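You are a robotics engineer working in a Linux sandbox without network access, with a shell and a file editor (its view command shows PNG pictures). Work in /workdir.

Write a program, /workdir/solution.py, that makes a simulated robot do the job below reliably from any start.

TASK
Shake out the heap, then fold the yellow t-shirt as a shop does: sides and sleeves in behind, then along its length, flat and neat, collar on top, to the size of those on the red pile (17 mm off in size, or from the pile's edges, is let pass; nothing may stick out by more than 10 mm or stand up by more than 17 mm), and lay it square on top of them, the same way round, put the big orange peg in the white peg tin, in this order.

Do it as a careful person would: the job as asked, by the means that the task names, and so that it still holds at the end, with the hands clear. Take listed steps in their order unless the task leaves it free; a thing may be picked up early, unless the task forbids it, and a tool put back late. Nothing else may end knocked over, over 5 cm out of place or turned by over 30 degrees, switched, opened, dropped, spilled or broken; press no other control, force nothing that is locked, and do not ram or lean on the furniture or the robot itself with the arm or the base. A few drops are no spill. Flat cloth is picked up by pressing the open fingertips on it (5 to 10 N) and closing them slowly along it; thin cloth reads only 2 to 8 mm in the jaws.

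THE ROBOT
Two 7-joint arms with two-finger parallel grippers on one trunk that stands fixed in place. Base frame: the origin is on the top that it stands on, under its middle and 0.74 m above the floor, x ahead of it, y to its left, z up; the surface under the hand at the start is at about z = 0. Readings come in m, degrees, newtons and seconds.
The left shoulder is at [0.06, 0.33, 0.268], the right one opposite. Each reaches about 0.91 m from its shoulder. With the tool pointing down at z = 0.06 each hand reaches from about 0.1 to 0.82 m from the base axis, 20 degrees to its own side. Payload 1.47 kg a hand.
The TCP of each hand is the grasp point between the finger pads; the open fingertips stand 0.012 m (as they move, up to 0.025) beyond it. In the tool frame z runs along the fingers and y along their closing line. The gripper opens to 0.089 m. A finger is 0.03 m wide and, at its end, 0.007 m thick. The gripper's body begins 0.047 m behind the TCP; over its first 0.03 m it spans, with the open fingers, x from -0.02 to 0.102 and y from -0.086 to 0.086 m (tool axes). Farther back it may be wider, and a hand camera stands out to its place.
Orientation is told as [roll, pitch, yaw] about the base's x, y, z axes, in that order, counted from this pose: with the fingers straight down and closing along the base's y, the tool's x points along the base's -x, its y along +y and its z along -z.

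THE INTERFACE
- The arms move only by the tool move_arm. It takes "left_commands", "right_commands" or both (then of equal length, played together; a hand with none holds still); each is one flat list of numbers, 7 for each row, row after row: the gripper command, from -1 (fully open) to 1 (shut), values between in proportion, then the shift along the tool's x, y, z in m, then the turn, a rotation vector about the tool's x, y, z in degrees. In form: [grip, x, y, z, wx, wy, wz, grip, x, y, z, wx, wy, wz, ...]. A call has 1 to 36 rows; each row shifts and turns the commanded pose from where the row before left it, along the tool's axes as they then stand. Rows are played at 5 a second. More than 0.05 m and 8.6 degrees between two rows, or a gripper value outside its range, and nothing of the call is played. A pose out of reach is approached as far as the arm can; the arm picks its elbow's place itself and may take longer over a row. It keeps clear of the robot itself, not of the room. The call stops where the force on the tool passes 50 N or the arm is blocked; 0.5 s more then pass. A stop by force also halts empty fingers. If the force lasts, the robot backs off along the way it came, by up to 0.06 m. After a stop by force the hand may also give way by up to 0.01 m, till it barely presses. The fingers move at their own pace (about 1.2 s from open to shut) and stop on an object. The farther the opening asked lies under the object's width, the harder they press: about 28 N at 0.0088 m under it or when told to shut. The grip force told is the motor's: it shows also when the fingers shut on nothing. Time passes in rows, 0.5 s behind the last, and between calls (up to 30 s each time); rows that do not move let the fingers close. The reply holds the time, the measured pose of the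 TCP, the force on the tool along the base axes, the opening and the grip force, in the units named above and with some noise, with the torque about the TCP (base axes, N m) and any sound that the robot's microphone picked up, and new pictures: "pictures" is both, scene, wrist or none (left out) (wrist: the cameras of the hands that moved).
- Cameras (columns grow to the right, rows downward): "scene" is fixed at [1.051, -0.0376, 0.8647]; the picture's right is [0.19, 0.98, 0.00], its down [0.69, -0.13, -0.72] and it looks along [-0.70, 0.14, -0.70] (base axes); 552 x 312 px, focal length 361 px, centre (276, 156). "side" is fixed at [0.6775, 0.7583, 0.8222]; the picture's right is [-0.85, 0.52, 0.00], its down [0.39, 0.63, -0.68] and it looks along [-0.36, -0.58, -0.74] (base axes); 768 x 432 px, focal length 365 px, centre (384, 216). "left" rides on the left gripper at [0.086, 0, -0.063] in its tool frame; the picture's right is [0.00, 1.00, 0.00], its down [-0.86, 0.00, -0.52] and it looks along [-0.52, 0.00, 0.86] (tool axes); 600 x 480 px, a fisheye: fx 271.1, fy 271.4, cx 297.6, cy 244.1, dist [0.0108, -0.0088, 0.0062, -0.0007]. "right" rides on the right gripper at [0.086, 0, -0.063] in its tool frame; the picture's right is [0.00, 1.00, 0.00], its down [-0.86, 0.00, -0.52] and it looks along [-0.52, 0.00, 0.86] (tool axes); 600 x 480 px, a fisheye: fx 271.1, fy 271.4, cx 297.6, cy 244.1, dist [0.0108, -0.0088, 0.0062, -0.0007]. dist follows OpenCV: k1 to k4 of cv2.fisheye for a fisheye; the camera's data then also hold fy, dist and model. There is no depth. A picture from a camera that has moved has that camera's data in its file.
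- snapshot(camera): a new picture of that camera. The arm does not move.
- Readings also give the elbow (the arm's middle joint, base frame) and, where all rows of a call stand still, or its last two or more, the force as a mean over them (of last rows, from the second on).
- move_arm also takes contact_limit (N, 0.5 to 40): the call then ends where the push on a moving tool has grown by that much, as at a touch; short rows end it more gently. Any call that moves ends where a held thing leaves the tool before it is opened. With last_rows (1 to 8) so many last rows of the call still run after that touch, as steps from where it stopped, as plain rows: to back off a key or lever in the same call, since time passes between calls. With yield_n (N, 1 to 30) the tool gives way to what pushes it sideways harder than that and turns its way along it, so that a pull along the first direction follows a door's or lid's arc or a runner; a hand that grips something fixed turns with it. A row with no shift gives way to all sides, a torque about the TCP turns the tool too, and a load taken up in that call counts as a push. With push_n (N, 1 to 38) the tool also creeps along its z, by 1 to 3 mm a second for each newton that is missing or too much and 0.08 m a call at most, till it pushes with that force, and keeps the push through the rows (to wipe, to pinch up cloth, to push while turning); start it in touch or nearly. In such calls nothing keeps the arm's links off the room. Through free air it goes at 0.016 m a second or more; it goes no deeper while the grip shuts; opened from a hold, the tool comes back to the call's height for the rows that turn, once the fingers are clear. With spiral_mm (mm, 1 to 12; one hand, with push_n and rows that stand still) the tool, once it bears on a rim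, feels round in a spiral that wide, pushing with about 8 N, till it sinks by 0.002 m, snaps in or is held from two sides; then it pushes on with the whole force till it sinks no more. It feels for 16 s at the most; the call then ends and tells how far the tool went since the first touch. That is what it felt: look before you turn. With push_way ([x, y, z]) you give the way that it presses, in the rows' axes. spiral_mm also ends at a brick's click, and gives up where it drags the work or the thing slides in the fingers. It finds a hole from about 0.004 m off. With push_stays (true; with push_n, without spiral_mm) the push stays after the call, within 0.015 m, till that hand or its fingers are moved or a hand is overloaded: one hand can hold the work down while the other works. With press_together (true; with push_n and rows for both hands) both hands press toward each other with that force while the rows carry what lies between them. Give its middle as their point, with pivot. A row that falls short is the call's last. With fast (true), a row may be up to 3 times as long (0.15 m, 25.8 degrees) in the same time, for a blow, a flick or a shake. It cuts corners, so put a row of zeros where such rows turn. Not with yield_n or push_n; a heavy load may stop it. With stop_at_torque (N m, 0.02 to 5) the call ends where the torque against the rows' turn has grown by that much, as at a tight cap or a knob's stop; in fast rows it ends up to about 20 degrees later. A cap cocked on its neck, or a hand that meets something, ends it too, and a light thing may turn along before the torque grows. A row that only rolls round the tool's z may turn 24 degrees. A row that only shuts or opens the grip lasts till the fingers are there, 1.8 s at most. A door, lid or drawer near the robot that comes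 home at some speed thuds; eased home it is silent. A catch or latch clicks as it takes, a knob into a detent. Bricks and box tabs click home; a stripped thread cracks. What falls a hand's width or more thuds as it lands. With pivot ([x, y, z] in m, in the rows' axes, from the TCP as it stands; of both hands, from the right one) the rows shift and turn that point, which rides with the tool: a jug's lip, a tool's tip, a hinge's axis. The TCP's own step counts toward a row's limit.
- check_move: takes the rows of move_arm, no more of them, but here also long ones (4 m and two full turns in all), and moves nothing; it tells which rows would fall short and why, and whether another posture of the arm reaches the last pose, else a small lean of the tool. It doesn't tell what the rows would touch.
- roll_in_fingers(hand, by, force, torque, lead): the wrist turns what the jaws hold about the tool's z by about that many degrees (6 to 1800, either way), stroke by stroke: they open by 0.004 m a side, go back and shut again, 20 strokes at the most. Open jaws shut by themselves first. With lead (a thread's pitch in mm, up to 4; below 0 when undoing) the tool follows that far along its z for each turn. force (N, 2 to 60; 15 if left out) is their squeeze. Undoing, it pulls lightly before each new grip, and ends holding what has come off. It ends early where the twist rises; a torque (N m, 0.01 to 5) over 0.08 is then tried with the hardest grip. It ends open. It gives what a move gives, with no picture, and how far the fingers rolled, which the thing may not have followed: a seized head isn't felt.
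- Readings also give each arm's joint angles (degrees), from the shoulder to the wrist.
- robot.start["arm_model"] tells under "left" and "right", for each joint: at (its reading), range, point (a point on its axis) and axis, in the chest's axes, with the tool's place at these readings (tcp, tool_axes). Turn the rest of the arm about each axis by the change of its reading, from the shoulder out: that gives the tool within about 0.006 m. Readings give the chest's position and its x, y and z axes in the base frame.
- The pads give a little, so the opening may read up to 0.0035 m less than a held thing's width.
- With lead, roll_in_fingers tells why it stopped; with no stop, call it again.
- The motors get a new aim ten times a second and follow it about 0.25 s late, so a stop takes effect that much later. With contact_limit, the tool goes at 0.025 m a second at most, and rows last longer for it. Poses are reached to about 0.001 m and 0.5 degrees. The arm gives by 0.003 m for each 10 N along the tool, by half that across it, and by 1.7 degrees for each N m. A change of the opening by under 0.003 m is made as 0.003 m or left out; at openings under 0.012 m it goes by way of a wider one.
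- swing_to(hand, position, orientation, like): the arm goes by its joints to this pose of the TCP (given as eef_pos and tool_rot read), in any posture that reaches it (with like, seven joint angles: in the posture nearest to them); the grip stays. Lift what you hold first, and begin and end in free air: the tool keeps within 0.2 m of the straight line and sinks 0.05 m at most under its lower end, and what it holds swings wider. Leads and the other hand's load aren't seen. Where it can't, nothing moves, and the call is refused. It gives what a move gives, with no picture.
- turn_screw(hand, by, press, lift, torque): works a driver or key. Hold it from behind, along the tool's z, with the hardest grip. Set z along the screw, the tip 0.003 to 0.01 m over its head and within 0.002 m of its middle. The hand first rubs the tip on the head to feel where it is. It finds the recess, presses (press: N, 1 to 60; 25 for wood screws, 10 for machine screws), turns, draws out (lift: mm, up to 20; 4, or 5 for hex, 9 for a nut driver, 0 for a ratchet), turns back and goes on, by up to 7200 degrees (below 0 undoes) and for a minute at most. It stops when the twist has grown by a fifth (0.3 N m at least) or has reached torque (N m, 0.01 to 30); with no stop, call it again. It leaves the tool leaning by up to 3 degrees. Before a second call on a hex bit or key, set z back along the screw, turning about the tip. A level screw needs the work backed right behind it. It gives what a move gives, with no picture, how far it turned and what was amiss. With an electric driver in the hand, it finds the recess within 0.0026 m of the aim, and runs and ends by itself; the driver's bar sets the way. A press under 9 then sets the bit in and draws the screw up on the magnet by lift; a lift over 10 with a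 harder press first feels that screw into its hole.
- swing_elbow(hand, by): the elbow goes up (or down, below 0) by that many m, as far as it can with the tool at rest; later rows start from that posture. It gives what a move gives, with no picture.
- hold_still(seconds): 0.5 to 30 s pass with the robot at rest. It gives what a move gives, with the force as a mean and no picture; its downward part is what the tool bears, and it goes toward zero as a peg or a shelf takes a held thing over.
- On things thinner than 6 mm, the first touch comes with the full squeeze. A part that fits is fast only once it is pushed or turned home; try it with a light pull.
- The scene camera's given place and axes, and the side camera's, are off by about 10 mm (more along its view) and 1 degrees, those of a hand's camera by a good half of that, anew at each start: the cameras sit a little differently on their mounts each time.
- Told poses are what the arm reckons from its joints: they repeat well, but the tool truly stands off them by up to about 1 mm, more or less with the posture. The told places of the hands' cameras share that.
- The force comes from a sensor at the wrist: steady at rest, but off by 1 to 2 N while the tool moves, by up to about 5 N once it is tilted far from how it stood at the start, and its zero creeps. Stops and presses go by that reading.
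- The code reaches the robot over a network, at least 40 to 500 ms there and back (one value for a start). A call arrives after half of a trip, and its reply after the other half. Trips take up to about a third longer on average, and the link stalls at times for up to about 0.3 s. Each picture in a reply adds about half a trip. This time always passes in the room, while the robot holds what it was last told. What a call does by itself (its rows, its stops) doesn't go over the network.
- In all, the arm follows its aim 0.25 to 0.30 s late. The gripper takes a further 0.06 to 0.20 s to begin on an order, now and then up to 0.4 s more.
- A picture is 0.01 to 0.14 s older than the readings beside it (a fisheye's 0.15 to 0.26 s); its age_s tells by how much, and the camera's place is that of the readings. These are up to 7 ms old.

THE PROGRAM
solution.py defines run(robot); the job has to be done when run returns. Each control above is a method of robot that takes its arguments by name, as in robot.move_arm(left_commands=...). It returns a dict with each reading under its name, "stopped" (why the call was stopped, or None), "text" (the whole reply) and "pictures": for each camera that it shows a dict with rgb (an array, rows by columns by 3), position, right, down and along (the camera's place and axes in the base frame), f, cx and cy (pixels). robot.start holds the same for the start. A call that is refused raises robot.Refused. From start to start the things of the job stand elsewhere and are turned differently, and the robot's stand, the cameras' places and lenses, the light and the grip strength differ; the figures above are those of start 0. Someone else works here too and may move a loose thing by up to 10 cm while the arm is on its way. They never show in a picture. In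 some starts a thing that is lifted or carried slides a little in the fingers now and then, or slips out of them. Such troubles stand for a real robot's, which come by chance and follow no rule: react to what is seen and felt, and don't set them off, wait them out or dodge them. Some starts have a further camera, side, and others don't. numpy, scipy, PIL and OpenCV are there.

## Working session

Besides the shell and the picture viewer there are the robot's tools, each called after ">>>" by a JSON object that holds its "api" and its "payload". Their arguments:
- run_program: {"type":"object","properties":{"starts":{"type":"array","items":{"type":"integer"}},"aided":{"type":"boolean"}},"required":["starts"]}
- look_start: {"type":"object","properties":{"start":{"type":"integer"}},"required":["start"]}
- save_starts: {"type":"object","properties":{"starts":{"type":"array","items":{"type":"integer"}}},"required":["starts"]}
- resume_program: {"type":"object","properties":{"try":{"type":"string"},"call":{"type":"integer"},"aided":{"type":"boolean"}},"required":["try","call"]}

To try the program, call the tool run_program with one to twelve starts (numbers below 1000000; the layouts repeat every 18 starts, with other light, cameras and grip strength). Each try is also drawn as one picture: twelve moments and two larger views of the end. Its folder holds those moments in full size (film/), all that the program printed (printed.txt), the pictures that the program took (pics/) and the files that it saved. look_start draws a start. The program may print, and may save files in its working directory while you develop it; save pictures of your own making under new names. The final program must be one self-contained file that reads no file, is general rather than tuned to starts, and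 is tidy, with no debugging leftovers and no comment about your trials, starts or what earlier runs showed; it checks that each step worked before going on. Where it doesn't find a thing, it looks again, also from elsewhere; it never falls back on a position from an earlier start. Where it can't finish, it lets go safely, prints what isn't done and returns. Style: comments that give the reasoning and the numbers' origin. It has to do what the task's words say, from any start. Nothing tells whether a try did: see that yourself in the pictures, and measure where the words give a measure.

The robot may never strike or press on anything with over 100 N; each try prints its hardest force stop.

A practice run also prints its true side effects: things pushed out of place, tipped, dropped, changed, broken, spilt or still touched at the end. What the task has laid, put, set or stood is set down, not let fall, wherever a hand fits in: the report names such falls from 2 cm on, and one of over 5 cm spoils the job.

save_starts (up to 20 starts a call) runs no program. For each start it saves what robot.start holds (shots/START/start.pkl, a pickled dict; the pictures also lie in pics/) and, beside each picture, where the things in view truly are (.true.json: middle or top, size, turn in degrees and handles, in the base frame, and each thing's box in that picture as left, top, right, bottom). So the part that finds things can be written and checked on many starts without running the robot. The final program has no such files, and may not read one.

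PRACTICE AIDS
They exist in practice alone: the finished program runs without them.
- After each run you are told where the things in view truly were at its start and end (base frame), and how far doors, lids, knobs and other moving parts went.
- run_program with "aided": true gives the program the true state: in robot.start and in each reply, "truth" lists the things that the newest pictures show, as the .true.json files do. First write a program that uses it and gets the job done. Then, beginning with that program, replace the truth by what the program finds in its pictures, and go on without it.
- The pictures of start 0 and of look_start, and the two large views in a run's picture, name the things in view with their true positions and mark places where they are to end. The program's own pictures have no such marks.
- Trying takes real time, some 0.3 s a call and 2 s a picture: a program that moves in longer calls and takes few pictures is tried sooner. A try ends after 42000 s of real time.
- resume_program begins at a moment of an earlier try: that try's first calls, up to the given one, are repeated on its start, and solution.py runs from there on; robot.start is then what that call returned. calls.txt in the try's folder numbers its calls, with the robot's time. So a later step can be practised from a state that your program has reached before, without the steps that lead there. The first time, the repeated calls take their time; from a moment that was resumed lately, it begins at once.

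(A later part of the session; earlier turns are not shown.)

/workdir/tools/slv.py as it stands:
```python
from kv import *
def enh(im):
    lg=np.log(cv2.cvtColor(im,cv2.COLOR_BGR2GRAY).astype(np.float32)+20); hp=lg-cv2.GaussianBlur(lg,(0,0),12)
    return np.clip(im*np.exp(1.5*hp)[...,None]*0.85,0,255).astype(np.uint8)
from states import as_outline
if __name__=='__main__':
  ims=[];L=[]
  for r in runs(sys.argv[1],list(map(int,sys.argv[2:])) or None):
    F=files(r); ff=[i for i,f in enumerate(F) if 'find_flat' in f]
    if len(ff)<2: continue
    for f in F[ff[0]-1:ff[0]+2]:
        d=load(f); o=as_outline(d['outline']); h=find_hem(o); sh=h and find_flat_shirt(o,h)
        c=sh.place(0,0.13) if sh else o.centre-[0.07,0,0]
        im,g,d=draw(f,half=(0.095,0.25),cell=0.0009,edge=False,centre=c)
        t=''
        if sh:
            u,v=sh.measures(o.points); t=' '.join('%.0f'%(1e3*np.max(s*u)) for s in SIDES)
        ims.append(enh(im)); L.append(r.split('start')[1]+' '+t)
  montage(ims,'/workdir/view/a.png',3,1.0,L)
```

```bash
cd /workdir; cat src/p1_motion.py
```

```text
"""Shake out a heaped t-shirt, fold it as a shop does, lay it on the red pile, put the peg in its tin.

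Only the two hand cameras are used, since washing hangs in front of the fixed one. Lengths are in m and
angles in degrees, in the base frame, where the table top is z = 0.
"""
import contextlib
import itertools

import cv2
import numpy as np
from scipy import ndimage
from scipy.spatial import cKDTree
from scipy.spatial.transform import Rotation

UP = np.array([0.0, 0.0, 1.0])
BOTH = ("left", "right")
SIDE = {"left": 1, "right": -1}
SIDES = np.array([1.0, -1.0])


class Setback(Exception):
    """A step did not come off. The hands let go, and the work goes on from a new look."""


def unit(v):
    return v / (np.linalg.norm(v, axis=-1, keepdims=True) + 1e-12)


def flat(v):
    """Points or directions of two or three numbers, laid into the table's plane."""
    v = np.asarray(v, float)
    return np.concatenate([v[..., :2], np.zeros(v.shape[:-1] + (1,))], axis=-1)


def heading(angle):
    angle = np.radians(angle)
    return np.stack([np.cos(angle), np.sin(angle), 0 * angle], axis=-1)


def azimuth(v):
    return np.degrees(np.arctan2(v[..., 1], v[..., 0]))


def wrap(angle, period=360):
    return (angle + period / 2) % period - period / 2


def angle_between(a, b):
    return abs(wrap(azimuth(a) - azimuth(b)))


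def column(values):
    """One number for each hand, shaped so that it scales one vector for each hand."""
    return np.reshape(values, (-1, 1))


# ---------------------------------------------------------------------------------------------------------
# Moving. A pose is seven numbers: the place of the shut fingertips, the yaw (the azimuth of the hand's camera
# side), the lean (a level vector, as long as the angle by which the fingers point that way), and the gap.
# ---------------------------------------------------------------------------------------------------------

OPEN = 0.089          # the widest gap of the fingers
FINGER_WIDTH = 0.029
TIP = 0.0245          # shut fingertips stand this far beyond the TCP
WRIST = 0.27          # from the TCP back to the wrist, by the arm's model
WRIST_OFFSET = 0.076  # the model's sideways step from the wrist to the forearm
SPAN = (0.145, 0.638)  # from shoulder to forearm's end, a little inside what the elbow's range allows
WRIST_TURN = 160      # the last joint turns 170 degrees either way from the arm's azimuth; 10 are kept in hand
ROW_SHIFT, ROW_TURN = 0.049, 8.5
ROWS_A_CALL = 10  # about two seconds, after which the readings are checked
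SHOULDER = {hand: np.array([0.06, 0.33 * SIDE[hand], 0.268]) for hand in BOTH}
HAND_DOWN = np.diag([-1.0, 1.0, -1.0])  # the tool's axes at roll, pitch and yaw 0


def tip_rise(gap):
    """How much higher than shut ones the fingertips stand at this gap: they swing on links of 0.055 m."""
    return TIP + 0.030 - np.sqrt(0.055 ** 2 - (gap / 2 - 0.009) ** 2)


def tool_axes(yaw, lean):
    upright = np.column_stack([heading(yaw), np.cross(-UP, heading(yaw)), -UP])
    return Rotation.from_rotvec(np.cross(-UP, lean), degrees=True).as_matrix() @ upright


def span(hand, tip, lean):
    """How far the arm is stretched, from the shoulder to the forearm's end, when the fingertips are at `tip`."""
    fingers = tool_axes(0.0, lean)[:, 2]
    wrist = tip - (TIP + WRIST) * fingers - SHOULDER[hand]
    along = wrist @ fingers
    return np.hypot(np.linalg.norm(wrist - along * fingers) - WRIST_OFFSET, along)


def tool_frame(hand, pose):
    """The TCP and the axes for a pose; the hand leans out or in as far as it must to reach it."""
    tip, lean = pose[:3], flat(pose[4:6])
    outward = unit(flat(tip - SHOULDER[hand]))
    for _ in range(100):
        stretch = span(hand, tip, lean)
        if SPAN[0] < stretch < SPAN[1]:
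            break
        lean = lean + outward * (0.5 if stretch >= SPAN[1] else -0.5)
    axes = tool_axes(pose[3], lean)
    return tip - TIP * axes[:, 2], axes


def stance(hand, edge, inward):
    """The line along which to pinch an edge, and the lean that it takes to reach it.

    A lean along that line would lift one finger off the table, so the hand leans square to it, and the line
    is turned by up to 30 degrees if that helps. The pinch starts 3 and ends 7 degrees aslant by itself.
    """
    choices = itertools.product((0, -15, 15, -30, 30), range(-35, 36, 5))
    for skew, angle in sorted(choices, key=lambda choice: abs(choice[0]) / 2 + abs(choice[1])):
        line = heading(azimuth(inward) + skew)
        lean = angle * np.cross(UP, line)
        if all(SPAN[0] < span(hand, edge + line * inside, lean + line * aslant) < SPAN[1]
               for inside, aslant in ((0.006, 3), (0.02, 7))):
            return line, lean
    return inward, 0 * UP


def row_between(old, new):
    """The shift and the turn, in the old frame's axes, that lead from one tool frame to the next."""
    turn = Rotation.from_matrix(old[1].T @ new[1]).as_rotvec(degrees=True)
    return old[1].T @ (new[0] - old[0]), turn


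def within_turn(hand, place, yaw):
    """The nearest yaw that the last joint can give at this place."""
    arm = azimuth(place - SHOULDER[hand])
    return np.clip(yaw, arm - WRIST_TURN, arm + WRIST_TURN)


class Arms:
    """The robot with its newest readings."""

    def __init__(self, robot):
        self.robot = robot
        self.reading = dict(robot.start)
        self.gap = {hand: OPEN for hand in BOTH}
        self.lean = {hand: np.zeros(2) for hand in BOTH}  # as last asked for, without what reach added to it

    def call(self, control, **arguments):
        try:
            reply = getattr(self.robot, control)(**arguments)
        except self.robot.Refused as refusal:
            self.reading.update(self.robot.hold_still(seconds=0.5))
            raise Setback(f"the robot refused a move: {refusal}") from refusal
        self.reading.update(reply)
        return reply

    def frame(self, hand):
        axes = Rotation.from_euler("xyz", self.reading[hand + "_tool_rot"], degrees=True).as_matrix()
        return np.array(self.reading[hand + "_eef_pos"], float), axes @ HAND_DOWN

    def pose(self, hand):
        tcp, axes = self.frame(hand)
        tip = tcp + TIP * axes[:, 2]
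        lean = unit(flat(axes[:, 2])) * np.degrees(np.arccos(np.clip(-axes[2, 2], -1, 1)))
        upright = Rotation.from_rotvec(np.cross(UP, lean), degrees=True).as_matrix() @ axes
        arm = azimuth(tip - SHOULDER[hand])
        return np.r_[tip, arm + wrap(azimuth(upright[:, 0]) - arm), lean[:2], self.gap[hand]]

    def opening(self, hand):
        return self.reading[hand + "_opening"]

    def swing(self, hand, at, yaw, lean):
        """Goes by the joints into the plain elbow-up posture, from which the yaw has its whole range."""
        tcp, axes = tool_frame(hand, np.r_[at, yaw, lean[:2]])
        arm = azimuth(tcp - SHOULDER[hand])
        like = [-SIDE[hand] * arm, -25, 0, 130, 0, 85, SIDE[hand] * (yaw - arm)]
        self.call("swing_to", hand=hand, position=tcp.tolist(), like=[float(q) for q in like],
                  orientation=Rotation.from_matrix(axes @ HAND_DOWN).as_euler("xyz", degrees=True).tolist())

    def raise_elbow(self, hand):
        """The upper arm's roll wanders from move to move, till the shoulder locks or the elbows meet.

        This takes it back, and needs free air round the hand. If the robot refuses, the arm stays as it is.
        """
        if abs(self.reading[hand + "_joint angles"][2]) > 20:
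            pose = self.pose(hand)
            with contextlib.suppress(Setback):
                self.swing(hand, pose[:3], pose[3], flat(pose[4:6]))

    def move(self, *hands):
        return Move(self, hands)


class Move:
    """A path for one hand, or for two in step. Each argument is one value for all of them or one for each."""

    def __init__(self, arms, hands):
        self.arms, self.hands = arms, hands
        self.lean = np.array([arms.lean[hand] for hand in hands])
        self.restart()

    def restart(self):
        self.poses = [np.array([self.arms.pose(hand) for hand in self.hands])]
        self.frames = [[self.arms.frame(hand) for hand in self.hands]]

    @property
    def tip(self):
        return self.poses[-1][:, :3]

    @property
    def yaw(self):
        return self.poses[-1][:, 3]

    def to(self, at=None, yaw=None, lean=None, gap=None, rows=1, step=ROW_SHIFT):
        """Goes straight to a pose, in as many rows as the limits of a row ask for."""
        start, goal = self.poses[-1].copy(), self.poses[-1].copy()
        if at is not None:
            goal[:, :3] = at
        if yaw is not None:
            goal[:, 3] = yaw
        if lean is not None:
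            self.lean[:] = lean[..., :2]
        if at is not None or lean is not None:
            goal[:, 4:6] = self.lean
        if gap is not None:
            start[:, 6] = goal[:, 6] = gap
        far = max(np.linalg.norm((goal - start)[:, :3], axis=1).max() / step,
                  np.abs(goal - start)[:, 3].max() / ROW_TURN)
        least = max(rows, int(np.ceil(far)))
        for rows in range(least, least + 40):
            poses = np.linspace(start, goal, rows + 1)[1:]
            frames = [[tool_frame(hand, pose) for hand, pose in zip(self.hands, row)] for row in poses]
            steps = [row_between(old, new) for before, after in zip([self.frames[-1]] + frames, frames)
                     for old, new in zip(before, after)]
            if all(np.linalg.norm(shift) <= max(step, ROW_SHIFT) and np.linalg.norm(turn) <= ROW_TURN
                   for shift, turn in steps):
                self.poses += list(poses)
                self.frames += frames
                return self
        raise Setback("a place is out of reach")

    def by(self, shift, **options):
        return self.to(self.tip + shift, **options)

    def wait(self, rows=1):
        return self.to(rows=rows)

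    def play(self, pictures="none", rows_a_call=ROWS_A_CALL, **options):
        """Plays the rows so far and returns the last reply; the path then goes on from where the hands are."""
        count = len(self.poses) - 1
        for part in np.array_split(np.arange(count), -(-count // rows_a_call)):
            commands = {}
            for k, hand in enumerate(self.hands):
                rows = [np.r_[(1 - 2 * self.poses[i + 1][k, 6] / OPEN,
                               *row_between(self.frames[i][k], self.frames[i + 1][k]))] for i in part]
                commands[hand + "_commands"] = np.concatenate(rows).tolist()
                self.arms.gap[hand], self.arms.lean[hand] = self.poses[part[-1] + 1][k, 6], self.lean[k].copy()
            reply = self.arms.call("move_arm", pictures=pictures if part[-1] == count - 1 else "none",
                                   **commands, **options)
            if reply["stopped"] and "contact_limit" in options:
                break
            short = max(np.linalg.norm(self.arms.frame(hand)[0] - frame[0])
                        for hand, frame in zip(self.hands, self.frames[part[-1] + 1]))
            if reply["stopped"] or short > 0.02:
                raise Setback(reply["stopped"] or "a hand fell short of its place")
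        self.restart()
        return reply

    def pinch(self, edge, inward, yaw, sideways, inside=0.024, above=0.06, heights=(0.0, 0.0)):
        """Takes a cloth's edge, one finger pressing it down at `inside` from the edge, the other beside it.

        The hand moves inward while it shuts: the inner finger stays put, and the outer one pushes the edge up
        against it. `heights` are the aims of the outer and the inner fingertip. The outer one has to skim the
        table, so that no layer slips under it, but pressed onto the bare wood it would jam as it slides.
        """
        rise = heights[1] - heights[0]
        tilt = column(np.radians(np.linalg.norm(sideways, axis=-1)))

        def lean(gap):
            return sideways + inward * np.degrees(np.arcsin(rise / (max(gap, 0.01 + 1.5 * rise) + 0.007)))

        def lower(gap):
            return (UP * np.cos(tilt) - unit(sideways) * np.sin(tilt)) * tip_rise(max(0.02, gap))

        # A finger that leans sideways touches with one corner, and holds with the half of its width next to that.
        corner = (unit(sideways) * np.minimum(0.5, tilt / 0.4) + UP * np.sin(tilt)) * FINGER_WIDTH / 2
        gap = inside + 0.012
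        middle = edge + inward * (inside - gap / 2) + UP * np.mean(heights) + corner
        self.to(middle + UP * above, yaw, lean(gap), gap).to(middle + UP * (0.016 + rise))
        self.to(middle - lower(gap), rows=2).wait()
        rows = round(gap / 0.012)
        for done in np.arange(1, rows + 1) / rows:
            self.to(middle + inward * 0.4 * gap * done - lower(gap * (1 - done + 1 / rows)),
                    lean=lean(gap * (1 - done)), gap=0)
        return self.wait()

    def fold_over(self, end, lean=0, turn=0):
        """Carries pinched cloth over to `end` on a tent-shaped way, on which the flap never pulls at its fold."""
        start, yaw, first = self.tip.copy(), self.yaw.copy(), flat(self.lean)
        half = np.linalg.norm(flat(end - start), axis=1, keepdims=True) / 2
        rows = max(6, int(np.ceil(half.max() / 0.013)), int(np.abs(turn).max() / 7.5))
        for k in np.arange(1, rows + 1) / rows:
            s = (k + (1 - np.cos(np.pi * k)) / 2) / 2
            height = half * (0.375 * np.sqrt(max(0, 1 - (2 * s - 1) ** 2)) + 0.45 * (1 - abs(2 * s - 1)))
            self.to(start + (end - start) * s + UP * (height + 0.004 * (k < 1)), yaw + turn * k,
                    first * (1 - k) + unit(flat(start - end)) * lean * k)
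        return self

    def release(self, way, gap=0.03):
        """Opens, and strokes the bit that stood between the fingers flat along `way` before it rises."""
        dip = gap / 2 * np.sin(np.radians(np.linalg.norm(self.lean, axis=1)))  # of a leaning hand's lower finger
        self.by(UP * column(dip), gap=gap).by(way * 0.012 + UP * 0.003).by(way * 0.012 + UP * 0.008)
        return self.by(way * 0.006 + UP * 0.02).by(UP * 0.045)

    def check_hold(self):
        """Shut fingers read 0 when empty and at least 2 mm on cloth."""
        for hand in self.hands:
            if self.arms.opening(hand) < 0.001:
                raise Setback(f"the {hand} hand holds nothing")
        return self
```

```bash
cd /workdir; grep -h "SAY\|PATF" runs/028_start318/log.txt; echo; grep -n "Traceback" -B40 -A14 runs/028_start318/log.txt | cut -c1-220 | tail -80
```

```text
SAY side top 0.029
SAY side top 0.039
SAY folded 163x232 out 2 top 0.041
SAY SETBACK fold_and_stack stopped in row 5 (right hand): the force on the tool passed its limit at 55 N (the reading
SAY home top 0.094

367-#113 move_ move_pile/push t=292.2 (+5.1) real 12 
368-      l [ 0.317  0.35  -0.004] yaw 105 lean [  4. -14.] F [0.0, -0.3, 0.2] o 0.0884 q [12, -11, -25, 171, 31, 21, 64]
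369-#114 move_ move_pile/push t=294.8 (+2.6) real 8 
370-      l [ 0.353  0.214 -0.005] yaw 95 lean [  1. -15.] F [0.0, 0.3, 0.0] o 0.0887 q [31, -2, -11, 162, 46, 18, 70]
371-#115 move_ move_pile/push t=297.1 (+2.3) real 6 
372-      l [0.359 0.182 0.115] yaw 90 lean [  0. -15.] F [0.3, -0.1, 0.1] o 0.0884 q [28, -23, -10, 157, 15, 42, 98]
373-#116 move_ search/views_of t=299.2 (+2.1) real 6 
374-      l [0.361 0.043 0.261] yaw 90 lean [ 0. 22.] F [-0.1, -0.1, 0.1] o 0.0884 q [32, 3, 21, 104, -14, 91, 145]
375-      Y corners [[0.409, -0.235, 0.024], [0.627, -0.225, 0.02], [0.62, -0.083, 0.013], [0.414, -0.084, 0.007]] own [[0.59, -0.147, 0.006], [0.571, -0.18, 0.012], [0.549, -0.104, 0.024], [0.451, -0.129, 0.009]] neck [
376-      R [0.364, 0.062, 0.031] -92.0
377-      R [0.357, 0.06, 0.01] -93.0
378-#117 move_ search/views_of t=300.8 (+1.6) real 6 
379-      l [ 0.39  -0.028  0.22 ] yaw 90 lean [-0. 30.] F [0.1, -0.1, 0.2] o 0.0884 q [40, 28, 22, 80, -24, 102, 153]
380-      Y corners [[0.409, -0.235, 0.024], [0.627, -0.225, 0.02], [0.62, -0.083, 0.013], [0.414, -0.084, 0.007]] own [[0.59, -0.147, 0.006], [0.571, -0.18, 0.012], [0.549, -0.104, 0.024], [0.451, -0.129, 0.009]] neck [
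381-      R [0.364, 0.062, 0.031] -92.0
382-      R [0.357, 0.06, 0.01] -93.0
383-#118 swing raise_elbow/swing t=302.4 (+1.6) real 4 
384-      l [ 0.389 -0.028  0.22 ] yaw 90 lean [-0. 30.] F [0.2, -0.2, 0.4] o 0.0884 q [63, 26, -9, 80, -13, 99, 145]
385-   KEEP 14 ['find_pile'] (array([0.361, 0.062]), np.float64(0.0349))
386-   PACKET [0.363 0.062] collar az -1.1  0.187 x 0.226 out 0.002
387-#119 move_ search/views_of t=304.8 (+2.4) real 9 
388-      l [ 0.512 -0.051  0.26 ] yaw 90 lean [0. 0.] F [-0.2, 0.0, -0.3] o 0.0884 q [47, 24, -9, 77, 4, 80, 128]
389-      r [ 0.511 -0.272  0.259] yaw -90 lean [-0.  0.] F [-0.1, -0.3, -0.2] o 0.0887 q [-25, -5, 31, 113, 3, 72, 95]
390-      Y corners [[0.409, -0.235, 0.024], [0.627, -0.225, 0.02], [0.62, -0.083, 0.013], [0.414, -0.084, 0.007]] own [[0.59, -0.147, 0.006], [0.571, -0.18, 0.012], [0.549, -0.104, 0.024], [0.451, -0.129, 0.009]] neck [
391-      R [0.364, 0.062, 0.031] -92.0
392-      R [0.357, 0.06, 0.01] -93.0
393-#120 swing raise_elbow/swing t=306.2 (+1.4) real 3 
394-      r [ 0.511 -0.272  0.26 ] yaw -90 lean [-0. -0.] F [-0.1, -0.3, 0.1] o 0.0887 q [-16, -5, 22, 113, 2, 72, 96]
395-   KEEP 15 ['stack'] (array([ 0.511, -0.162]), np.float64(0.0348))
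396-   PACKET [ 0.519 -0.162] collar az 1.2  0.163 x 0.234 out 0.002
397-#121 move_ carry/take t=308.4 (+2.2) real 19 
398-      l [ 0.408 -0.109  0.013] yaw 91 lean [ 9. -1.] F [-1.3, 7.6, 1.6] o 0.0405 q [61, 29, -8, 114, -6, 32, 151]
399-      r [ 0.41  -0.216  0.014] yaw -89 lean [9. 1.] F [1.1, -7.9, -0.7] o 0.0401 q [-12, 0, 29, 158, -8, 12, 114]
400-#122 move_ carry/take t=309.9 (+1.5) real 61 stopped in row 5 (right hand): the force on the tool passed its limit at 55 N (the readings are from after the stop) (hand on the other arm); the commanded pose is now the
401-      l [ 0.415 -0.109  0.009] yaw 91 lean [13. -2.] F [1.5, 1.0, 6.9] o 0.0075 q [64, 29, -10, 116, -10, 26, 155]
402-      r [ 0.414 -0.212  0.004] yaw -88 lean [11.  2.] F [0.9, -1.4, 5.9] o 0.0391 q [-13, 4, 28, 159, -21, 7, 123]
403-      > stops so far: 1, the hardest at 55 N
404-      > stopped in row 5 (right hand): the force on the tool passed its limit at 55 N (the readings are from after the stop) (hand on the other arm); the commanded pose is now the measured one
405-Giving up, since stopped in row 5 (right hand): the force on the tool passed its limit at 55 N (the readings are from after the stop) (hand on the other arm); the commanded pose is now the measured one.
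406-SAY SETBACK fold_and_stack stopped in row 5 (right hand): the force on the tool passed its limit at 55 N (the reading
407:Traceback (most recent call last):
408-  File "solution.py", line 828, in attempt
409-    step()
410-    ~~~~^^
411-  File "solution.py", line 1385, in fold_and_stack
412-    self.stack(packet)
413-    ~~~~~~~~~~^^^^^^^^
414-  File "solution.py", line 1331, in stack
415-    packet = self.carry(Packet(self.find_shirt(0.012), packet.frame.down), 0, pile)
416-  File "solution.py", line 1276, in carry
417-    move = self.take(self.arms.move(*BOTH), packet.frame.place(across, fold) + UP * floor, -packet.frame.down,
418-                     90 * SIDES, layers=4.4, inside=0.028, heights=(0.002, 0.006) if floor else FOLD_HEIGHTS)
419-  File "solution.py", line 970, in take
420-    move.pinch(edges, inward, yaws, leans, **options).by(UP * 0.006).play(rows_a_call=rows_a_call)
421-    ~~~~~~~~~~~~~~~~~~~~~~~~~~~~~~~~~~~~~~~~~~~~~~~~~~~~~~~~~~~~~~~~~~~~~^^^^^^^^^^^^^^^^^^^^^^^^^
```

```bash
cd /workdir; grep -n "Traceback" -B16 -A4 runs/028_start333/log.txt | cut -c1-260 | tail -30; for s in 319 320 321; do echo == $s; grep -h "SAY" runs/028_start$s/log.txt; grep -A2 "mend/pat" runs/028_start$s/log.txt | grep -v "^--" | cut -c1-150 | head -24; done
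```

```text
359-      R [0.342, 0.194, 0.031] -91.0
360-      R [0.337, 0.192, 0.01] -93.0
361-   KEEP 14 ['stack'] (array([ 0.531, -0.033]), np.float64(0.035))
362-   PACKET [ 0.536 -0.033] collar az 0.7  0.161 x 0.233 out 0.004
363-#110 move_ carry/take t=290.1 (+2.4) real 20 
364-      l [0.424 0.018 0.013] yaw 91 lean [ 9. -1.] F [-0.2, 10.3, 0.8] o 0.04 q [51, 17, -9, 134, -7, 22, 140]
365-      r [ 0.426 -0.087  0.013] yaw -89 lean [9. 1.] F [0.6, -10.1, 0.5] o 0.0396 q [18, 12, 15, 142, -22, 19, 142]
366-#111 move_ carry/take t=292.3 (+2.2) real 85 
367-      l [0.441 0.018 0.011] yaw 91 lean [15. -1.] F [0.4, 10.0, 4.4] o 0.0068 q [57, 18, -16, 135, -17, 15, 149]
368-      r [ 0.443 -0.087  0.011] yaw -89 lean [15.  1.] F [0.1, -10.7, 5.2] o 0.0065 q [24, 13, 6, 143, -38, 13, 156]
369-#112 move_ stack/carry t=295.3 (+3.0) real 128 
370-      l [0.579 0.018 0.215] yaw 91 lean [ 0. -1.] F [-0.1, 16.6, 6.0] o 0.0068 q [3, 30, 38, 80, -18, 74, 133]
371-      r [ 0.579 -0.089  0.215] yaw -90 lean [-0. -0.] F [-0.2, -17.3, -6.7] o 0.0056 q [12, 20, 16, 89, -6, 72, 119]
372-      > left hand out of reach, approached as far as the arm can: row 7 (row 7: the arm would meet the other arm; short by 0.011 m and 0.0 degrees)
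373-Giving up, since a hand fell short of its place.
374-SAY SETBACK fold_and_stack a hand fell short of its place
375:Traceback (most recent call last):
376-  File "solution.py", line 828, in attempt
377-    step()
378-    ~~~~^^
379-  File "solution.py", line 1385, in fold_and_stack
== 319
SAY side top 0.023
SAY side top 0.032
SAY folded 185x230 out 2 top 0.036
SAY laid 194x240 out 7 edge 23 top 0.077 the shirt is not the size of those on the pile
SAY pat1 196x238 out 6 edge 22 top 0.072 the shirt is not the size of those on the pile
SAY mended 190x239 out 7 edge 21 top 0.076 the shirt does not lie square on the pile
SAY pat2 193x239 out 6 edge 20 top 0.072 the shirt does not lie square on the pile
SAY home top 0.072
#133 move_ mend/pat t=340.7 (+2.8) real 6 
      l [0.384 0.065 0.176] yaw 92 lean [-0. 14.] F [-1.1, 0.5, 0.4] o 0.0348 q [58, 0, -13, 120, -10, 70, 142]
      r [ 0.375 -0.205  0.195] yaw -88 lean [-0. -0.] F [0.2, -0.1, 0.0] o 0.0352 q [1, -26, 18, 142, 9, 63, 102]
#134 move_ mend/pat t=343.2 (+2.5) real 6 
      l [0.375 0.14  0.139] yaw 94 lean [ 0. -0.] F [-0.4, 0.1, 0.5] o 0.0348 q [51, -16, -20, 144, -6, 51, 130]
      r [0.387 0.029 0.141] yaw -86 lean [0. 0.] F [0.3, 0.0, -0.2] o 0.0352 q [10, 9, 39, 120, -7, 54, 139]
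#135 move_ mend/pat t=344.6 (+1.4) real 30 
      l [0.377 0.141 0.058] yaw 94 lean [-0.  0.] F [-0.5, 0.2, 0.8] o 0.0348 q [51, -4, -20, 148, -2, 36, 127]
      r [0.384 0.03  0.059] yaw -86 lean [ 0. -0.] F [0.4, -0.1, 1.8] o 0.0352 q [14, 18, 36, 124, -16, 42, 145]
#136 move_ mend/pat t=347.1 (+2.5) real 82 
      l [0.379 0.1   0.058] yaw 94 lean [ 0. -0.] F [-0.7, 1.4, -0.3] o 0.0348 q [52, 0, -16, 144, 0, 36, 130]
      r [ 0.387 -0.008  0.058] yaw -86 lean [-0.  0.] F [0.2, -1.4, 1.4] o 0.0352 q [10, 13, 35, 130, -12, 40, 139]
#137 move_ mend/pat t=348.8 (+1.7) real 48 
      l [0.361 0.084 0.058] yaw 94 lean [0. 0.] F [-1.2, 0.1, 1.2] o 0.0348 q [53, -1, -13, 145, 0, 36, 134]
      r [ 0.368 -0.026  0.057] yaw -86 lean [0. 0.] F [0.1, 0.0, 0.4] o 0.0352 q [9, 8, 36, 136, -8, 38, 136]
#138 move_ mend/pat t=350.7 (+1.9) real 51 
      l [0.354 0.153 0.058] yaw 94 lean [ 0. -0.] F [-0.7, 0.2, 0.9] o 0.0348 q [52, -10, -22, 154, -6, 35, 130]
      r [0.363 0.045 0.058] yaw -86 lean [0. 0.] F [0.1, -0.7, 0.9] o 0.0352 q [16, 18, 36, 125, -15, 42, 148]
#139 move_ mend/pat t=352.0 (+1.3) real 28 
      l [0.355 0.154 0.141] yaw 94 lean [-0.  0.] F [-1.2, 0.4, 0.8] o 0.0348 q [52, -21, -21, 148, -9, 53, 133]
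      r [0.363 0.043 0.141] yaw -86 lean [0. 0.] F [0.4, -0.1, -0.2] o 0.0352 q [14, 8, 38, 120, -6, 54, 141]
#151 move_ mend/pat t=377.1 (+2.3) real 4 
      l [0.383 0.053 0.177] yaw 92 lean [-0. 14.] F [-1.1, 0.0, 0.5] o 0.0252 q [52, 2, -6, 119, -10, 70, 142]
      r [ 0.379 -0.214  0.195] yaw -88 lean [ 0. -0.] F [0.3, 0.0, 0.0] o 0.0244 q [0, -26, 18, 143, 9, 63, 100]
== 320
SAY side top 0.029
SAY side top 0.028
SAY folded 187x223 out 3 top 0.042
SAY laid 183x229 out 4 edge 3 top 0.077 
SAY pat1 184x228 out 5 edge 3 top 0.071 
SAY mended 184x228 out 5 edge 3 top 0.071 
SAY pat2 186x228 out 4 edge 5 top 0.07 
SAY home top 0.07
#128 move_ mend/pat t=326.3 (+3.0) real 7 
      l [0.395 0.319 0.177] yaw 91 lean [-0. 14.] F [0.2, 0.2, -0.1] o 0.0349 q [5, -23, 6, 144, -13, 62, 107]
      r [0.379 0.015 0.197] yaw -89 lean [-0.  0.] F [0.2, 0.3, -0.5] o 0.0346 q [14, 0, 33, 118, 0, 62, 137]
#129 move_ mend/pat t=329.1 (+2.8) real 6 
      l [0.392 0.395 0.141] yaw 91 lean [-0.  0.] F [0.5, -0.2, 0.3] o 0.0349 q [1, -21, -11, 148, -5, 52, 84]
      r [0.395 0.285 0.142] yaw -89 lean [1. 1.] F [0.2, 0.3, -0.6] o 0.0346 q [50, 56, 27, 46, -22, 80, 158]
#130 move_ mend/pat t=331.6 (+2.5) real 59 
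      l [0.392 0.395 0.058] yaw 91 lean [ 0. -0.] F [0.0, 0.1, 1.3] o 0.0349 q [1, -10, -13, 155, -3, 35, 82]
      r [0.394 0.286 0.057] yaw -89 lean [0. 0.] F [0.5, 0.3, 0.3] o 0.0346 q [50, 60, 25, 53, -23, 71, 159]
#131 move_ mend/pat t=333.4 (+1.8) real 63 
      l [0.393 0.355 0.057] yaw 91 lean [0. 0.] F [0.7, -0.5, 1.3] o 0.0349 q [3, -11, -8, 156, -3, 35, 89]
      r [0.395 0.245 0.058] yaw -89 lean [-0.  0.] F [0.1, 0.2, 0.2] o 0.0346 q [42, 51, 27, 70, -23, 64, 160]
#132 move_ mend/pat t=335.2 (+1.8) real 64 
      l [0.373 0.34  0.058] yaw 91 lean [-0.  0.] F [0.6, 0.0, 0.9] o 0.0349 q [4, -15, -6, 160, -3, 35, 91]
      r [0.374 0.23  0.058] yaw -89 lean [-0.  0.] F [0.3, 0.4, -0.2] o 0.0346 q [41, 46, 27, 80, -22, 60, 162]
#133 move_ mend/pat t=337.2 (+2.0) real 61 
      l [0.372 0.41  0.057] yaw 91 lean [-0. -0.] F [0.1, 0.1, 1.0] o 0.0349 q [0, -13, -16, 158, -6, 35, 81]
      r [0.374 0.299 0.058] yaw -89 lean [ 0. -0.] F [0.5, 0.2, 0.3] o 0.0346 q [53, 62, 24, 50, -22, 72, 161]
#134 move_ mend/pat t=338.7 (+1.5) real 36 
      l [0.371 0.409 0.143] yaw 91 lean [-0.  0.] F [0.3, 0.1, -0.1] o 0.0349 q [-1, -26, -13, 151, -7, 54, 83]
      r [0.374 0.3   0.142] yaw -89 lean [1. 2.] F [0.4, 0.3, -0.2] o 0.0346 q [52, 56, 27, 47, -23, 79, 160]
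#141 move_ mend/pat t=352.9 (+2.9) real 6 
      l [0.399 0.302 0.18 ] yaw 90 lean [-0. 15.] F [0.1, 0.3, -0.3] o 0.0253 q [12, -21, 3, 142, -15, 64, 112]
      r [ 0.384 -0.018  0.201] yaw -90 lean [0. 0.] F [0.5, 0.5, -0.2] o 0.0253 q [12, -4, 31, 122, 2, 62, 132]
== 321
SAY side top 0.024
SAY side top 0.033
SAY folded 165x233 out 1 top 0.041
SAY laid 170x233 out 6 edge 15 top 0.082 the shirt is not the size of those on the pile
SAY pat1 174x234 out 4 edge 14 top 0.075 the shirt is not the size of those on the pile
SAY mended 174x234 out 4 edge 14 top 0.075 the shirt is not the size of those on the pile
SAY pat2 172x233 out 7 edge 12 top 0.074 the shirt is not the size of those on the pile
SAY home top 0.074
#110 move_ mend/pat t=283.8 (+2.8) real 6 
      l [0.355 0.208 0.176] yaw 91 lean [-0. 14.] F [0.3, -0.4, 0.1] o 0.0346 q [8, -23, 21, 143, -4, 66, 120]
      r [ 0.359 -0.057  0.193] yaw -89 lean [-0.  0.] F [-0.1, 0.3, 0.0] o 0.0349 q [31, -12, 10, 131, 2, 61, 129]
#111 move_ mend/pat t=285.8 (+2.0) real 4 
      l [0.352 0.283 0.14 ] yaw 92 lean [-0.  0.] F [-0.2, 0.0, 0.0] o 0.0346 q [5, -30, 4, 156, 2, 55, 99]
      r [0.358 0.17  0.138] yaw -88 lean [-0. -0.] F [0.0, 0.6, 0.0] o 0.0349 q [44, 26, 18, 94, -9, 61, 153]
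#112 move_ mend/pat t=287.3 (+1.5) real 34 
      l [0.352 0.283 0.058] yaw 92 lean [ 0. -0.] F [-0.2, 0.1, 0.1] o 0.0346 q [5, -19, 5, 163, 3, 35, 99]
      r [0.357 0.174 0.06 ] yaw -88 lean [0. 0.] F [-0.3, 0.4, 2.2] o 0.0349 q [46, 32, 16, 99, -11, 50, 155]
#113 move_ mend/pat t=289.8 (+2.5) real 97 
      l [0.354 0.243 0.058] yaw 92 lean [-0. -0.] F [-0.8, 0.6, -0.3] o 0.0349 q [7, -16, 10, 161, 5, 35, 105]
      r [0.358 0.134 0.056] yaw -88 lean [0. 0.] F [0.3, -0.8, 1.5] o 0.0349 q [43, 27, 16, 108, -10, 46, 152]
#114 move_ mend/pat t=291.5 (+1.7) real 66 
      l [0.335 0.228 0.058] yaw 92 lean [-0.  0.] F [-0.1, 1.4, 1.3] o 0.0346 q [9, -19, 13, 163, 7, 36, 108]
      r [0.339 0.118 0.058] yaw -88 lean [-0.  0.] F [0.2, -1.0, 0.0] o 0.0349 q [43, 22, 16, 114, -9, 44, 152]
#115 move_ mend/pat t=293.6 (+2.1) real 78 
      l [0.332 0.297 0.058] yaw 92 lean [0. 0.] F [0.1, 0.0, 0.6] o 0.0346 q [4, -24, 3, 167, 2, 37, 98]
      r [0.337 0.188 0.058] yaw -88 lean [-0.  0.] F [-0.1, -0.6, 2.2] o 0.0352 q [48, 33, 16, 98, -11, 51, 157]
#116 move_ mend/pat t=295.0 (+1.4) real 33 
      l [0.331 0.298 0.142] yaw 92 lean [ 0. -0.] F [-1.4, 1.4, -0.1] o 0.0346 q [4, -37, 3, 160, 2, 57, 97]
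      r [0.336 0.187 0.141] yaw -88 lean [-0. -0.] F [1.1, -1.2, -0.7] o 0.0349 q [48, 27, 16, 93, -8, 62, 155]
#122 move_ mend/pat t=307.6 (+2.0) real 5 
      l [0.361 0.197 0.176] yaw 91 lean [ 0. 14.] F [0.1, -0.1, 0.0] o 0.0243 q [22, -20, 9, 141, -9, 66, 126]
      r [ 0.364 -0.065  0.195] yaw -89 lean [ 0. -0.] F [0.3, 0.2, 0.0] o 0.0253 q [32, -12, 9, 131, 2, 61, 128]
```

```bash
cd /workdir; for d in runs/028_*; do echo == $d; grep -A2 "carry/take" $d/log.txt | grep -v "^--" | cut -c1-140 | head -6; done; grep -h PATF runs/028_*/log.txt | awk '{printf "%s/%s ", $2,$3} END {print ""}'
```

```text
== runs/028_start318
#121 move_ carry/take t=308.4 (+2.2) real 19 
      l [ 0.408 -0.109  0.013] yaw 91 lean [ 9. -1.] F [-1.3, 7.6, 1.6] o 0.0405 q [61, 29, -8, 114, -6, 32, 151]
      r [ 0.41  -0.216  0.014] yaw -89 lean [9. 1.] F [1.1, -7.9, -0.7] o 0.0401 q [-12, 0, 29, 158, -8, 12, 114]
#122 move_ carry/take t=309.9 (+1.5) real 61 stopped in row 5 (right hand): the force on the tool passed its limit at 55 N (the readings are
      l [ 0.415 -0.109  0.009] yaw 91 lean [13. -2.] F [1.5, 1.0, 6.9] o 0.0075 q [64, 29, -10, 116, -10, 26, 155]
      r [ 0.414 -0.212  0.004] yaw -88 lean [11.  2.] F [0.9, -1.4, 5.9] o 0.0391 q [-13, 4, 28, 159, -21, 7, 123]
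== runs/028_start319
#122 move_ carry/take t=313.2 (+2.1) real 16 
      l [ 0.419 -0.104  0.016] yaw 90 lean [9. 0.] F [-0.6, 0.0, 0.8] o 0.04 q [50, 29, 2, 112, -14, 34, 154]
      r [ 0.416 -0.23   0.015] yaw -90 lean [9. 0.] F [0.2, -0.3, 0.2] o 0.04 q [-12, 0, 28, 158, -11, 14, 116]
#123 move_ carry/take t=315.3 (+2.1) real 84 
      l [ 0.435 -0.105  0.012] yaw 90 lean [15. -0.] F [0.4, -0.7, 2.5] o 0.0067 q [55, 30, -4, 114, -21, 29, 160]
      r [ 0.433 -0.229  0.011] yaw -90 lean [15.  0.] F [0.2, 0.1, 2.1] o 0.0081 q [-9, 4, 18, 157, -41, 5, 140]
== runs/028_start320
#115 move_ carry/take t=296.3 (+2.2) real 18 
      l [0.406 0.156 0.015] yaw 91 lean [9. 0.] F [0.5, -0.1, 0.7] o 0.04 q [13, 3, 13, 153, -18, 17, 134]
      r [0.415 0.028 0.016] yaw -89 lean [9. 0.] F [0.3, 0.3, 0.0] o 0.0403 q [45, 20, 2, 127, -16, 27, 150]
#116 move_ carry/take t=298.5 (+2.2) real 86 
      l [0.422 0.156 0.012] yaw 91 lean [15. -0.] F [0.7, -0.3, 3.9] o 0.007 q [17, 6, 5, 153, -40, 10, 153]
      r [0.432 0.029 0.012] yaw -89 lean [15.  0.] F [0.4, 1.3, 1.8] o 0.0077 q [51, 21, -5, 128, -25, 22, 158]
== runs/028_start321
#99 move_ carry/take t=256.9 (+2.4) real 20 
      l [0.425 0.043 0.015] yaw 88 lean [ 9. -1.] F [-0.1, 1.3, 0.3] o 0.0403 q [35, 14, 4, 137, -16, 22, 141]
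      r [ 0.421 -0.066  0.016] yaw -92 lean [ 9. -0.] F [0.3, -1.5, -0.1] o 0.0397 q [23, 13, 14, 140, -22, 23, 148]
#100 move_ carry/take t=259.0 (+2.1) real 92 
      l [0.442 0.042 0.012] yaw 88 lean [15. -1.] F [0.5, 2.9, 3.4] o 0.0067 q [42, 16, -5, 138, -29, 15, 152]
      r [ 0.438 -0.066  0.012] yaw -92 lean [15. -0.] F [-0.3, -3.1, 1.3] o 0.0064 q [29, 14, 6, 140, -36, 17, 161]
== runs/028_start322
#100 move_ carry/take t=246.7 (+2.3) real 20 
      l [ 0.423 -0.035  0.014] yaw 88 lean [ 9. -1.] F [0.6, 3.0, 0.5] o 0.0404 q [54, 22, -7, 125, -8, 27, 142]
      r [ 0.428 -0.145  0.015] yaw -92 lean [ 9. -0.] F [-0.9, -3.3, 1.0] o 0.04 q [14, 7, 13, 148, -19, 18, 136]
#101 move_ carry/take t=248.7 (+2.0) real 119 
      l [ 0.439 -0.038  0.012] yaw 88 lean [15. -1.] F [-0.5, 2.8, 3.2] o 0.006 q [59, 23, -13, 127, -15, 20, 150]
      r [ 0.444 -0.145  0.011] yaw -92 lean [15.  0.] F [1.0, -2.5, 3.6] o 0.0072 q [20, 9, 4, 148, -38, 10, 152]
== runs/028_start323
#104 move_ carry/take t=266.2 (+2.3) real 17 
      l [0.417 0.207 0.016] yaw 92 lean [9. 0.] F [-0.5, 0.1, 0.2] o 0.0405 q [1, 2, 18, 156, -15, 15, 124]
      r [0.424 0.093 0.015] yaw -88 lean [9. 0.] F [-0.1, 0.1, 0.4] o 0.0401 q [58, 28, -7, 114, -7, 32, 146]
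#105 move_ carry/take t=268.3 (+2.1) real 80 
      l [0.434 0.207 0.013] yaw 92 lean [16.  0.] F [1.1, -0.6, 3.3] o 0.0076 q [5, 4, 9, 156, -41, 7, 145]
      r [0.44  0.093 0.011] yaw -88 lean [15.  1.] F [-0.2, 1.4, 1.1] o 0.0072 q [62, 30, -12, 116, -13, 26, 152]
== runs/028_start325
#106 move_ carry/take t=252.7 (+2.2) real 16 
      l [0.411 0.093 0.015] yaw 94 lean [ 9. -0.] F [-0.2, 4.4, 1.2] o 0.0397 q [18, 9, 15, 145, -22, 20, 148]
      r [ 0.416 -0.014  0.015] yaw -86 lean [9. 1.] F [0.2, -3.3, 0.2] o 0.04 q [31, 16, 11, 134, -21, 23, 146]
#107 move_ carry/take t=254.8 (+2.1) real 93 
      l [0.428 0.093 0.012] yaw 94 lean [15. -0.] F [0.0, 5.4, 5.6] o 0.0064 q [25, 10, 7, 145, -40, 14, 164]
      r [ 0.433 -0.013  0.012] yaw -86 lean [16.  2.] F [1.4, -3.3, 2.6] o 0.0067 q [38, 17, 3, 135, -33, 17, 157]
== runs/028_start327
#114 move_ carry/take t=289.0 (+2.4) real 18 
      l [0.406 0.148 0.015] yaw 91 lean [ 9. -1.] F [1.4, 5.4, 0.1] o 0.0403 q [12, 4, 15, 152, -16, 16, 133]
      r [0.413 0.041 0.014] yaw -89 lean [9. 1.] F [-1.0, -5.4, 1.0] o 0.0396 q [37, 22, 11, 126, -22, 28, 155]
#115 move_ carry/take t=291.1 (+2.1) real 74 
      l [0.423 0.147 0.011] yaw 91 lean [15. -1.] F [1.5, 6.6, 4.0] o 0.007 q [17, 6, 6, 153, -40, 8, 153]
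      r [0.429 0.042 0.011] yaw -89 lean [15.  1.] F [-0.6, -6.3, 2.8] o 0.007 q [43, 22, 4, 126, -32, 23, 164]
== runs/028_start328
#125 move_ carry/take t=303.7 (+2.8) real 39 
      l [0.398 0.06  0.016] yaw 92 lean [9. 0.] F [0.2, 0.1, 0.3] o 0.04 q [34, 10, 6, 143, -20, 21, 149]
      r [ 0.401 -0.052  0.015] yaw -88 lean [9. 0.] F [0.1, -0.2, 0.0] o 0.04 q [27, 12, 13, 141, -23, 22, 148]
#126 move_ carry/take t=305.7 (+2.0) real 76 
      l [0.414 0.061 0.011] yaw 92 lean [15.  1.] F [-0.6, -0.3, 1.1] o 0.0078 q [39, 12, -2, 143, -36, 16, 163]
      r [ 0.419 -0.051  0.012] yaw -88 lean [16.  0.] F [0.6, 0.5, 3.1] o 0.0078 q [33, 13, 5, 141, -38, 17, 162]
== runs/028_start330
#106 move_ carry/take t=277.1 (+2.2) real 18 
      l [0.409 0.178 0.015] yaw 88 lean [ 9. -1.] F [0.9, 4.2, 0.3] o 0.0405 q [4, 2, 19, 156, -14, 14, 125]
      r [0.409 0.07  0.014] yaw -91 lean [9. 0.] F [-0.1, -3.5, 0.0] o 0.0405 q [49, 25, 2, 120, -15, 30, 155]
#107 move_ carry/take t=279.3 (+2.2) real 80 
      l [0.425 0.177 0.011] yaw 88 lean [16. -2.] F [1.9, 4.3, 3.0] o 0.0068 q [8, 5, 10, 155, -41, 6, 147]
      r [0.426 0.071 0.011] yaw -91 lean [15.  0.] F [-0.1, -4.7, 3.5] o 0.0073 q [54, 25, -4, 122, -24, 25, 163]
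== runs/028_start331
#122 move_ carry/take t=292.6 (+2.2) real 18 
      l [0.402 0.117 0.015] yaw 93 lean [9. 0.] F [-0.1, 1.8, 0.5] o 0.0397 q [15, 6, 16, 150, -22, 18, 145]
      r [0.405 0.008 0.015] yaw -87 lean [9. 1.] F [1.1, -1.2, 0.6] o 0.0397 q [34, 18, 12, 132, -23, 25, 152]
#123 move_ carry/take t=294.7 (+2.1) real 75 
      l [0.419 0.118 0.012] yaw 93 lean [16.  1.] F [1.9, 1.7, 3.9] o 0.0067 q [21, 8, 8, 149, -44, 13, 163]
      r [0.422 0.01  0.012] yaw -87 lean [16.  1.] F [0.9, -0.5, 3.1] o 0.0073 q [40, 19, 4, 133, -34, 20, 162]
== runs/028_start333
#110 move_ carry/take t=290.1 (+2.4) real 20 
      l [0.424 0.018 0.013] yaw 91 lean [ 9. -1.] F [-0.2, 10.3, 0.8] o 0.04 q [51, 17, -9, 134, -7, 22, 140]
      r [ 0.426 -0.087  0.013] yaw -89 lean [9. 1.] F [0.6, -10.1, 0.5] o 0.0396 q [18, 12, 15, 142, -22, 19, 142]
#111 move_ carry/take t=292.3 (+2.2) real 85 
      l [0.441 0.018 0.011] yaw 91 lean [15. -1.] F [0.4, 10.0, 4.4] o 0.0068 q [57, 18, -16, 135, -17, 15, 149]
      r [ 0.443 -0.087  0.011] yaw -89 lean [15.  1.] F [0.1, -10.7, 5.2] o 0.0065 q [24, 13, 6, 143, -38, 13, 156]
0.8/1.8 -0.3/1.4 1.2/0.4 0.9/0.9 2.1/3.7 2.2/1.0 2.4/3.4 2.4/5.7 1.1/3.4 1.3/0.3 1.3/0.2 0.9/-0.2 1.0/0.3 3.7/1.8 2.0/0.6 5.1/1.4 6.1/1.7 1.8/1.4 0.1/2.2 -0.3/1.5 1.3/0.0 0.6/2.2 2.7/5.6 2.8/0.8 2.3/2.8 2.4/7.4 0.0/8.5 0.7/2.9 0.7/0.7 1.7/-0.7 1.1/1.6 3.0/3.8 4.6/0.8 4.4/2.5 3.5/7.8 1.4/10.4 1.1/1.5 2.1/0.7 2.8/0.3 0.8/1.4 4.6/3.1 7.3/0.8 12.2/1.5 9.2/3.3 0.7/4.9 0.9/1.2 2.2/1.0 1.9/0.9 0.8/1.3 5.6/2.7 6.1/0.9 9.1/2.1 6.7/3.2 1.4/3.9 1.0/1.6 3.1/0.4 2.4/0.5 0.8/1.3 5.6/2.0 5.5/1.1 8.8/2.7 7.0/3.8 0.4/3.5 1.1/0.2 2.1/0.0 2.5/0.2 0.5/0.4 5.1/2.2 6.4/1.3 9.9/2.9 8.3/2.7 1.6/1.5 0.5/0.4 1.3/0.7 1.7/0.8 0.3/0.6 5.6/1.8 7.4/0.0 8.9/0.7 7.5/1.9 0.1/3.0 1.8/1.5 2.0/0.7 2.1/0.3 0.6/1.4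 5.2/3.0 7.6/0.6 10.9/2.8 6.0/4.1 1.2/3.9 
```

```bash
cd /workdir; cat tools/pk.py; cat tools/fin.py; ls runs/028_start319; grep -n "PACKET\|KEEP\|SAY\|      R " runs/028_start319/log.txt | tail -50 | cut -c1-150
```

```text
from slv import *
ims=[];L=[]
for r in runs(sys.argv[1],list(map(int,sys.argv[2:])) or None):
    F=files(r)
    for i,f in enumerate(F):
        if 'st_packet' not in f: continue
        G=[g for g in F[:i] if 'fold_side' in g][-1:]+[F[i-1]]
        for t in ('_carry','square_up'):
            nx=[g for g in F[i:i+12] if t in g]; G+=nx[:1] or [None]
        for k,g in enumerate(G):
            if g is None: ims.append(ims[-1]*0); L.append(''); continue
            if k==0: im=cv2.resize(draw(g,half=(0.225,0.19),cell=0.0018,edge=False)[0],ims[0].shape[1::-1]) if ims else draw(g,half=(0.225,0.1875),cell=0.0018,edge=False)[0]
            else: im=draw(g,half=(0.15,0.125),cell=0.0012,edge=False)[0]
            ims.append(enh(im)); L.append(r.split('start')[1]+' '+os.path.basename(g)[4:-4])
montage(ims,'/workdir/view/a.png',8,1.0,L)
"""fin.py batch [starts]: every laid view with outline, measured against the pile as last seen"""
from kv import *
from slv import enh
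from states import as_outline
ims=[];L=[]
for r in runs(sys.argv[1],list(map(int,sys.argv[2:])) or None):
    F=files(r); la=[f for f in F if 'laid' in f]
    if not la: continue
    red_=[f for f in F[:F.index(la[0])] if 'red' in f][-1]; P=Packet(as_outline(load(red_)['outline']),rim=PILE_RIM)
    row=[]
    for f in la:
        d=load(f); o=as_outline(d['outline'])
        try: k=Packet(o,P.frame.down)
        except Setback: continue
        still=np.linalg.norm(k.pose.origin-P.pose.origin)<.035
        print(r.split('start')[1],os.path.basename(f)[1:3],'size %.0f x %.0f ext %.0f x %.0f out %.1f'%(k.width*1e3,k.length*1e3,*(k.extent*1e3),k.sticks_out*1e3),('edge %.1f (pile %.0f x %.0f)'%(k.edge_miss(P)*1e3,P.width*1e3,P.length*1e3)) if still else '')
        im,g,_=draw(f,half=(.145,.125),cell=.001,edge=False); im=enh(im)
        cv2.polylines(im,[g.pixels(d['outline']).round().astype(np.int32)],True,(255,0,0),1)
        if still: cv2.polylines(im,[g.pixels(P.pose.place(np.array([-1,1,1,-1])*.0945,np.array([-1,-1,1,1])*.1145)).round().astype(np.int32)],True,(0,0,255),1)
        row.append((im,r.split('start')[1]+' '+os.path.basename(f)[1:3],still))
    st=[x for x in row if x[2]]
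    for x in ([st[0],st[-1]] if st else [])+[row[-1]]: ims.append(x[0]); L.append(x[1])
montage(ims,'/workdir/view/a.png',6,1.0,L)
calls.txt
film
film.png
k01_find_pile.pkl
k02_spread.pkl
k03_spread.pkl
k04_spread.pkl
k05_spread.pkl
k06_spread.pkl
k07_find_flat.pkl
k08_find_flat.pkl
k09_fold_side.pkl
k10_fold_side.pkl
k11_fold_length.pkl
k12_find_pile.pkl
k13_find_pile.pkl
k14_find_pile.pkl
k15_stack.pkl
k16_carry.pkl
k17_flaw_of.pkl
k18_mend.pkl
k19_flaw_of.pkl
k20_square_up.pkl
k21_flaw_of.pkl
k22_mend.pkl
k23_flaw_of.pkl
k24_flaw_of.pkl
k25_find_pile.pkl
k26_find_pile.pkl
k27_find_pile.pkl
log.txt
pics
printed.txt
solution.py
stock.pkl
433:      R [0.364, 0.065, 0.031] -88.0
434:      R [0.362, 0.063, 0.01] -91.0
437:   KEEP 16 ['carry'] (array([0.348, 0.062]), np.float64(0.0438))
438:   PACKET [0.352 0.063] collar az 4.2  0.194 x 0.240 out 0.007
439:   KEEP 17 ['flaw_of'] []
440:SAY laid 194x240 out 7 edge 23 top 0.077 the shirt is not the size of those on the pile
476:      R [0.364, 0.065, 0.031] -88.0
477:      R [0.362, 0.063, 0.01] -91.0
481:      R [0.364, 0.065, 0.031] -88.0
482:      R [0.362, 0.063, 0.01] -91.0
483:   KEEP 18 ['mend'] (array([0.348, 0.062]), np.float64(0.044))
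484:   PACKET [0.352 0.063] collar az 4.1  0.196 x 0.238 out 0.006
485:   KEEP 19 ['flaw_of'] []
486:SAY pat1 196x238 out 6 edge 22 top 0.072 the shirt is not the size of those on the pile
501:      R [0.364, 0.062, 0.031] -89.0
502:      R [0.362, 0.06, 0.01] -92.0
506:      R [0.364, 0.062, 0.031] -89.0
507:      R [0.362, 0.06, 0.01] -92.0
508:   KEEP 20 ['square_up'] (array([0.347, 0.06 ]), np.float64(0.0428))
509:   PACKET [0.352 0.061] collar az 4.4  0.190 x 0.239 out 0.007
510:   KEEP 21 ['flaw_of'] []
511:SAY mended 190x239 out 7 edge 21 top 0.076 the shirt does not lie square on the pile
551:      R [0.364, 0.062, 0.031] -89.0
552:      R [0.362, 0.06, 0.01] -92.0
556:      R [0.364, 0.062, 0.031] -89.0
557:      R [0.362, 0.06, 0.01] -92.0
558:   KEEP 22 ['mend'] (array([0.348, 0.061]), np.float64(0.0433))
559:   PACKET [0.353 0.062] collar az 4.3  0.193 x 0.239 out 0.006
560:   KEEP 23 ['flaw_of'] []
561:SAY pat2 193x239 out 6 edge 20 top 0.072 the shirt does not lie square on the pile
562:   KEEP 24 ['flaw_of'] []
566:      R [0.364, 0.062, 0.031] -89.0
567:      R [0.362, 0.06, 0.01] -92.0
571:      R [0.364, 0.062, 0.031] -89.0
572:      R [0.362, 0.06, 0.01] -92.0
573:   KEEP 25 ['find_pile'] (array([0.348, 0.06 ]), np.float64(0.0437))
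574:   PACKET [0.352 0.062] collar az 4.9  0.194 x 0.240 out 0.007
594:      R [0.346, 0.207, 0.031] -99.0
595:      R [0.344, 0.21, 0.01] -100.0
599:      R [0.346, 0.207, 0.031] -99.0
600:      R [0.344, 0.21, 0.01] -100.0
603:   KEEP 26 ['find_pile'] (array([0.33 , 0.209]), np.float64(0.0434))
604:   PACKET [0.335 0.209] collar az -5.5  0.195 x 0.238 out 0.006
620:      R [0.291, 0.208, 0.031] -95.0
621:      R [0.288, 0.21, 0.01] -96.0
625:      R [0.291, 0.208, 0.031] -95.0
626:      R [0.288, 0.21, 0.01] -96.0
629:   KEEP 27 ['find_pile'] (array([0.274, 0.209]), np.float64(0.0433))
630:   PACKET [0.278 0.209] collar az -1.7  0.193 x 0.237 out 0.008
631:SAY home top 0.072
```

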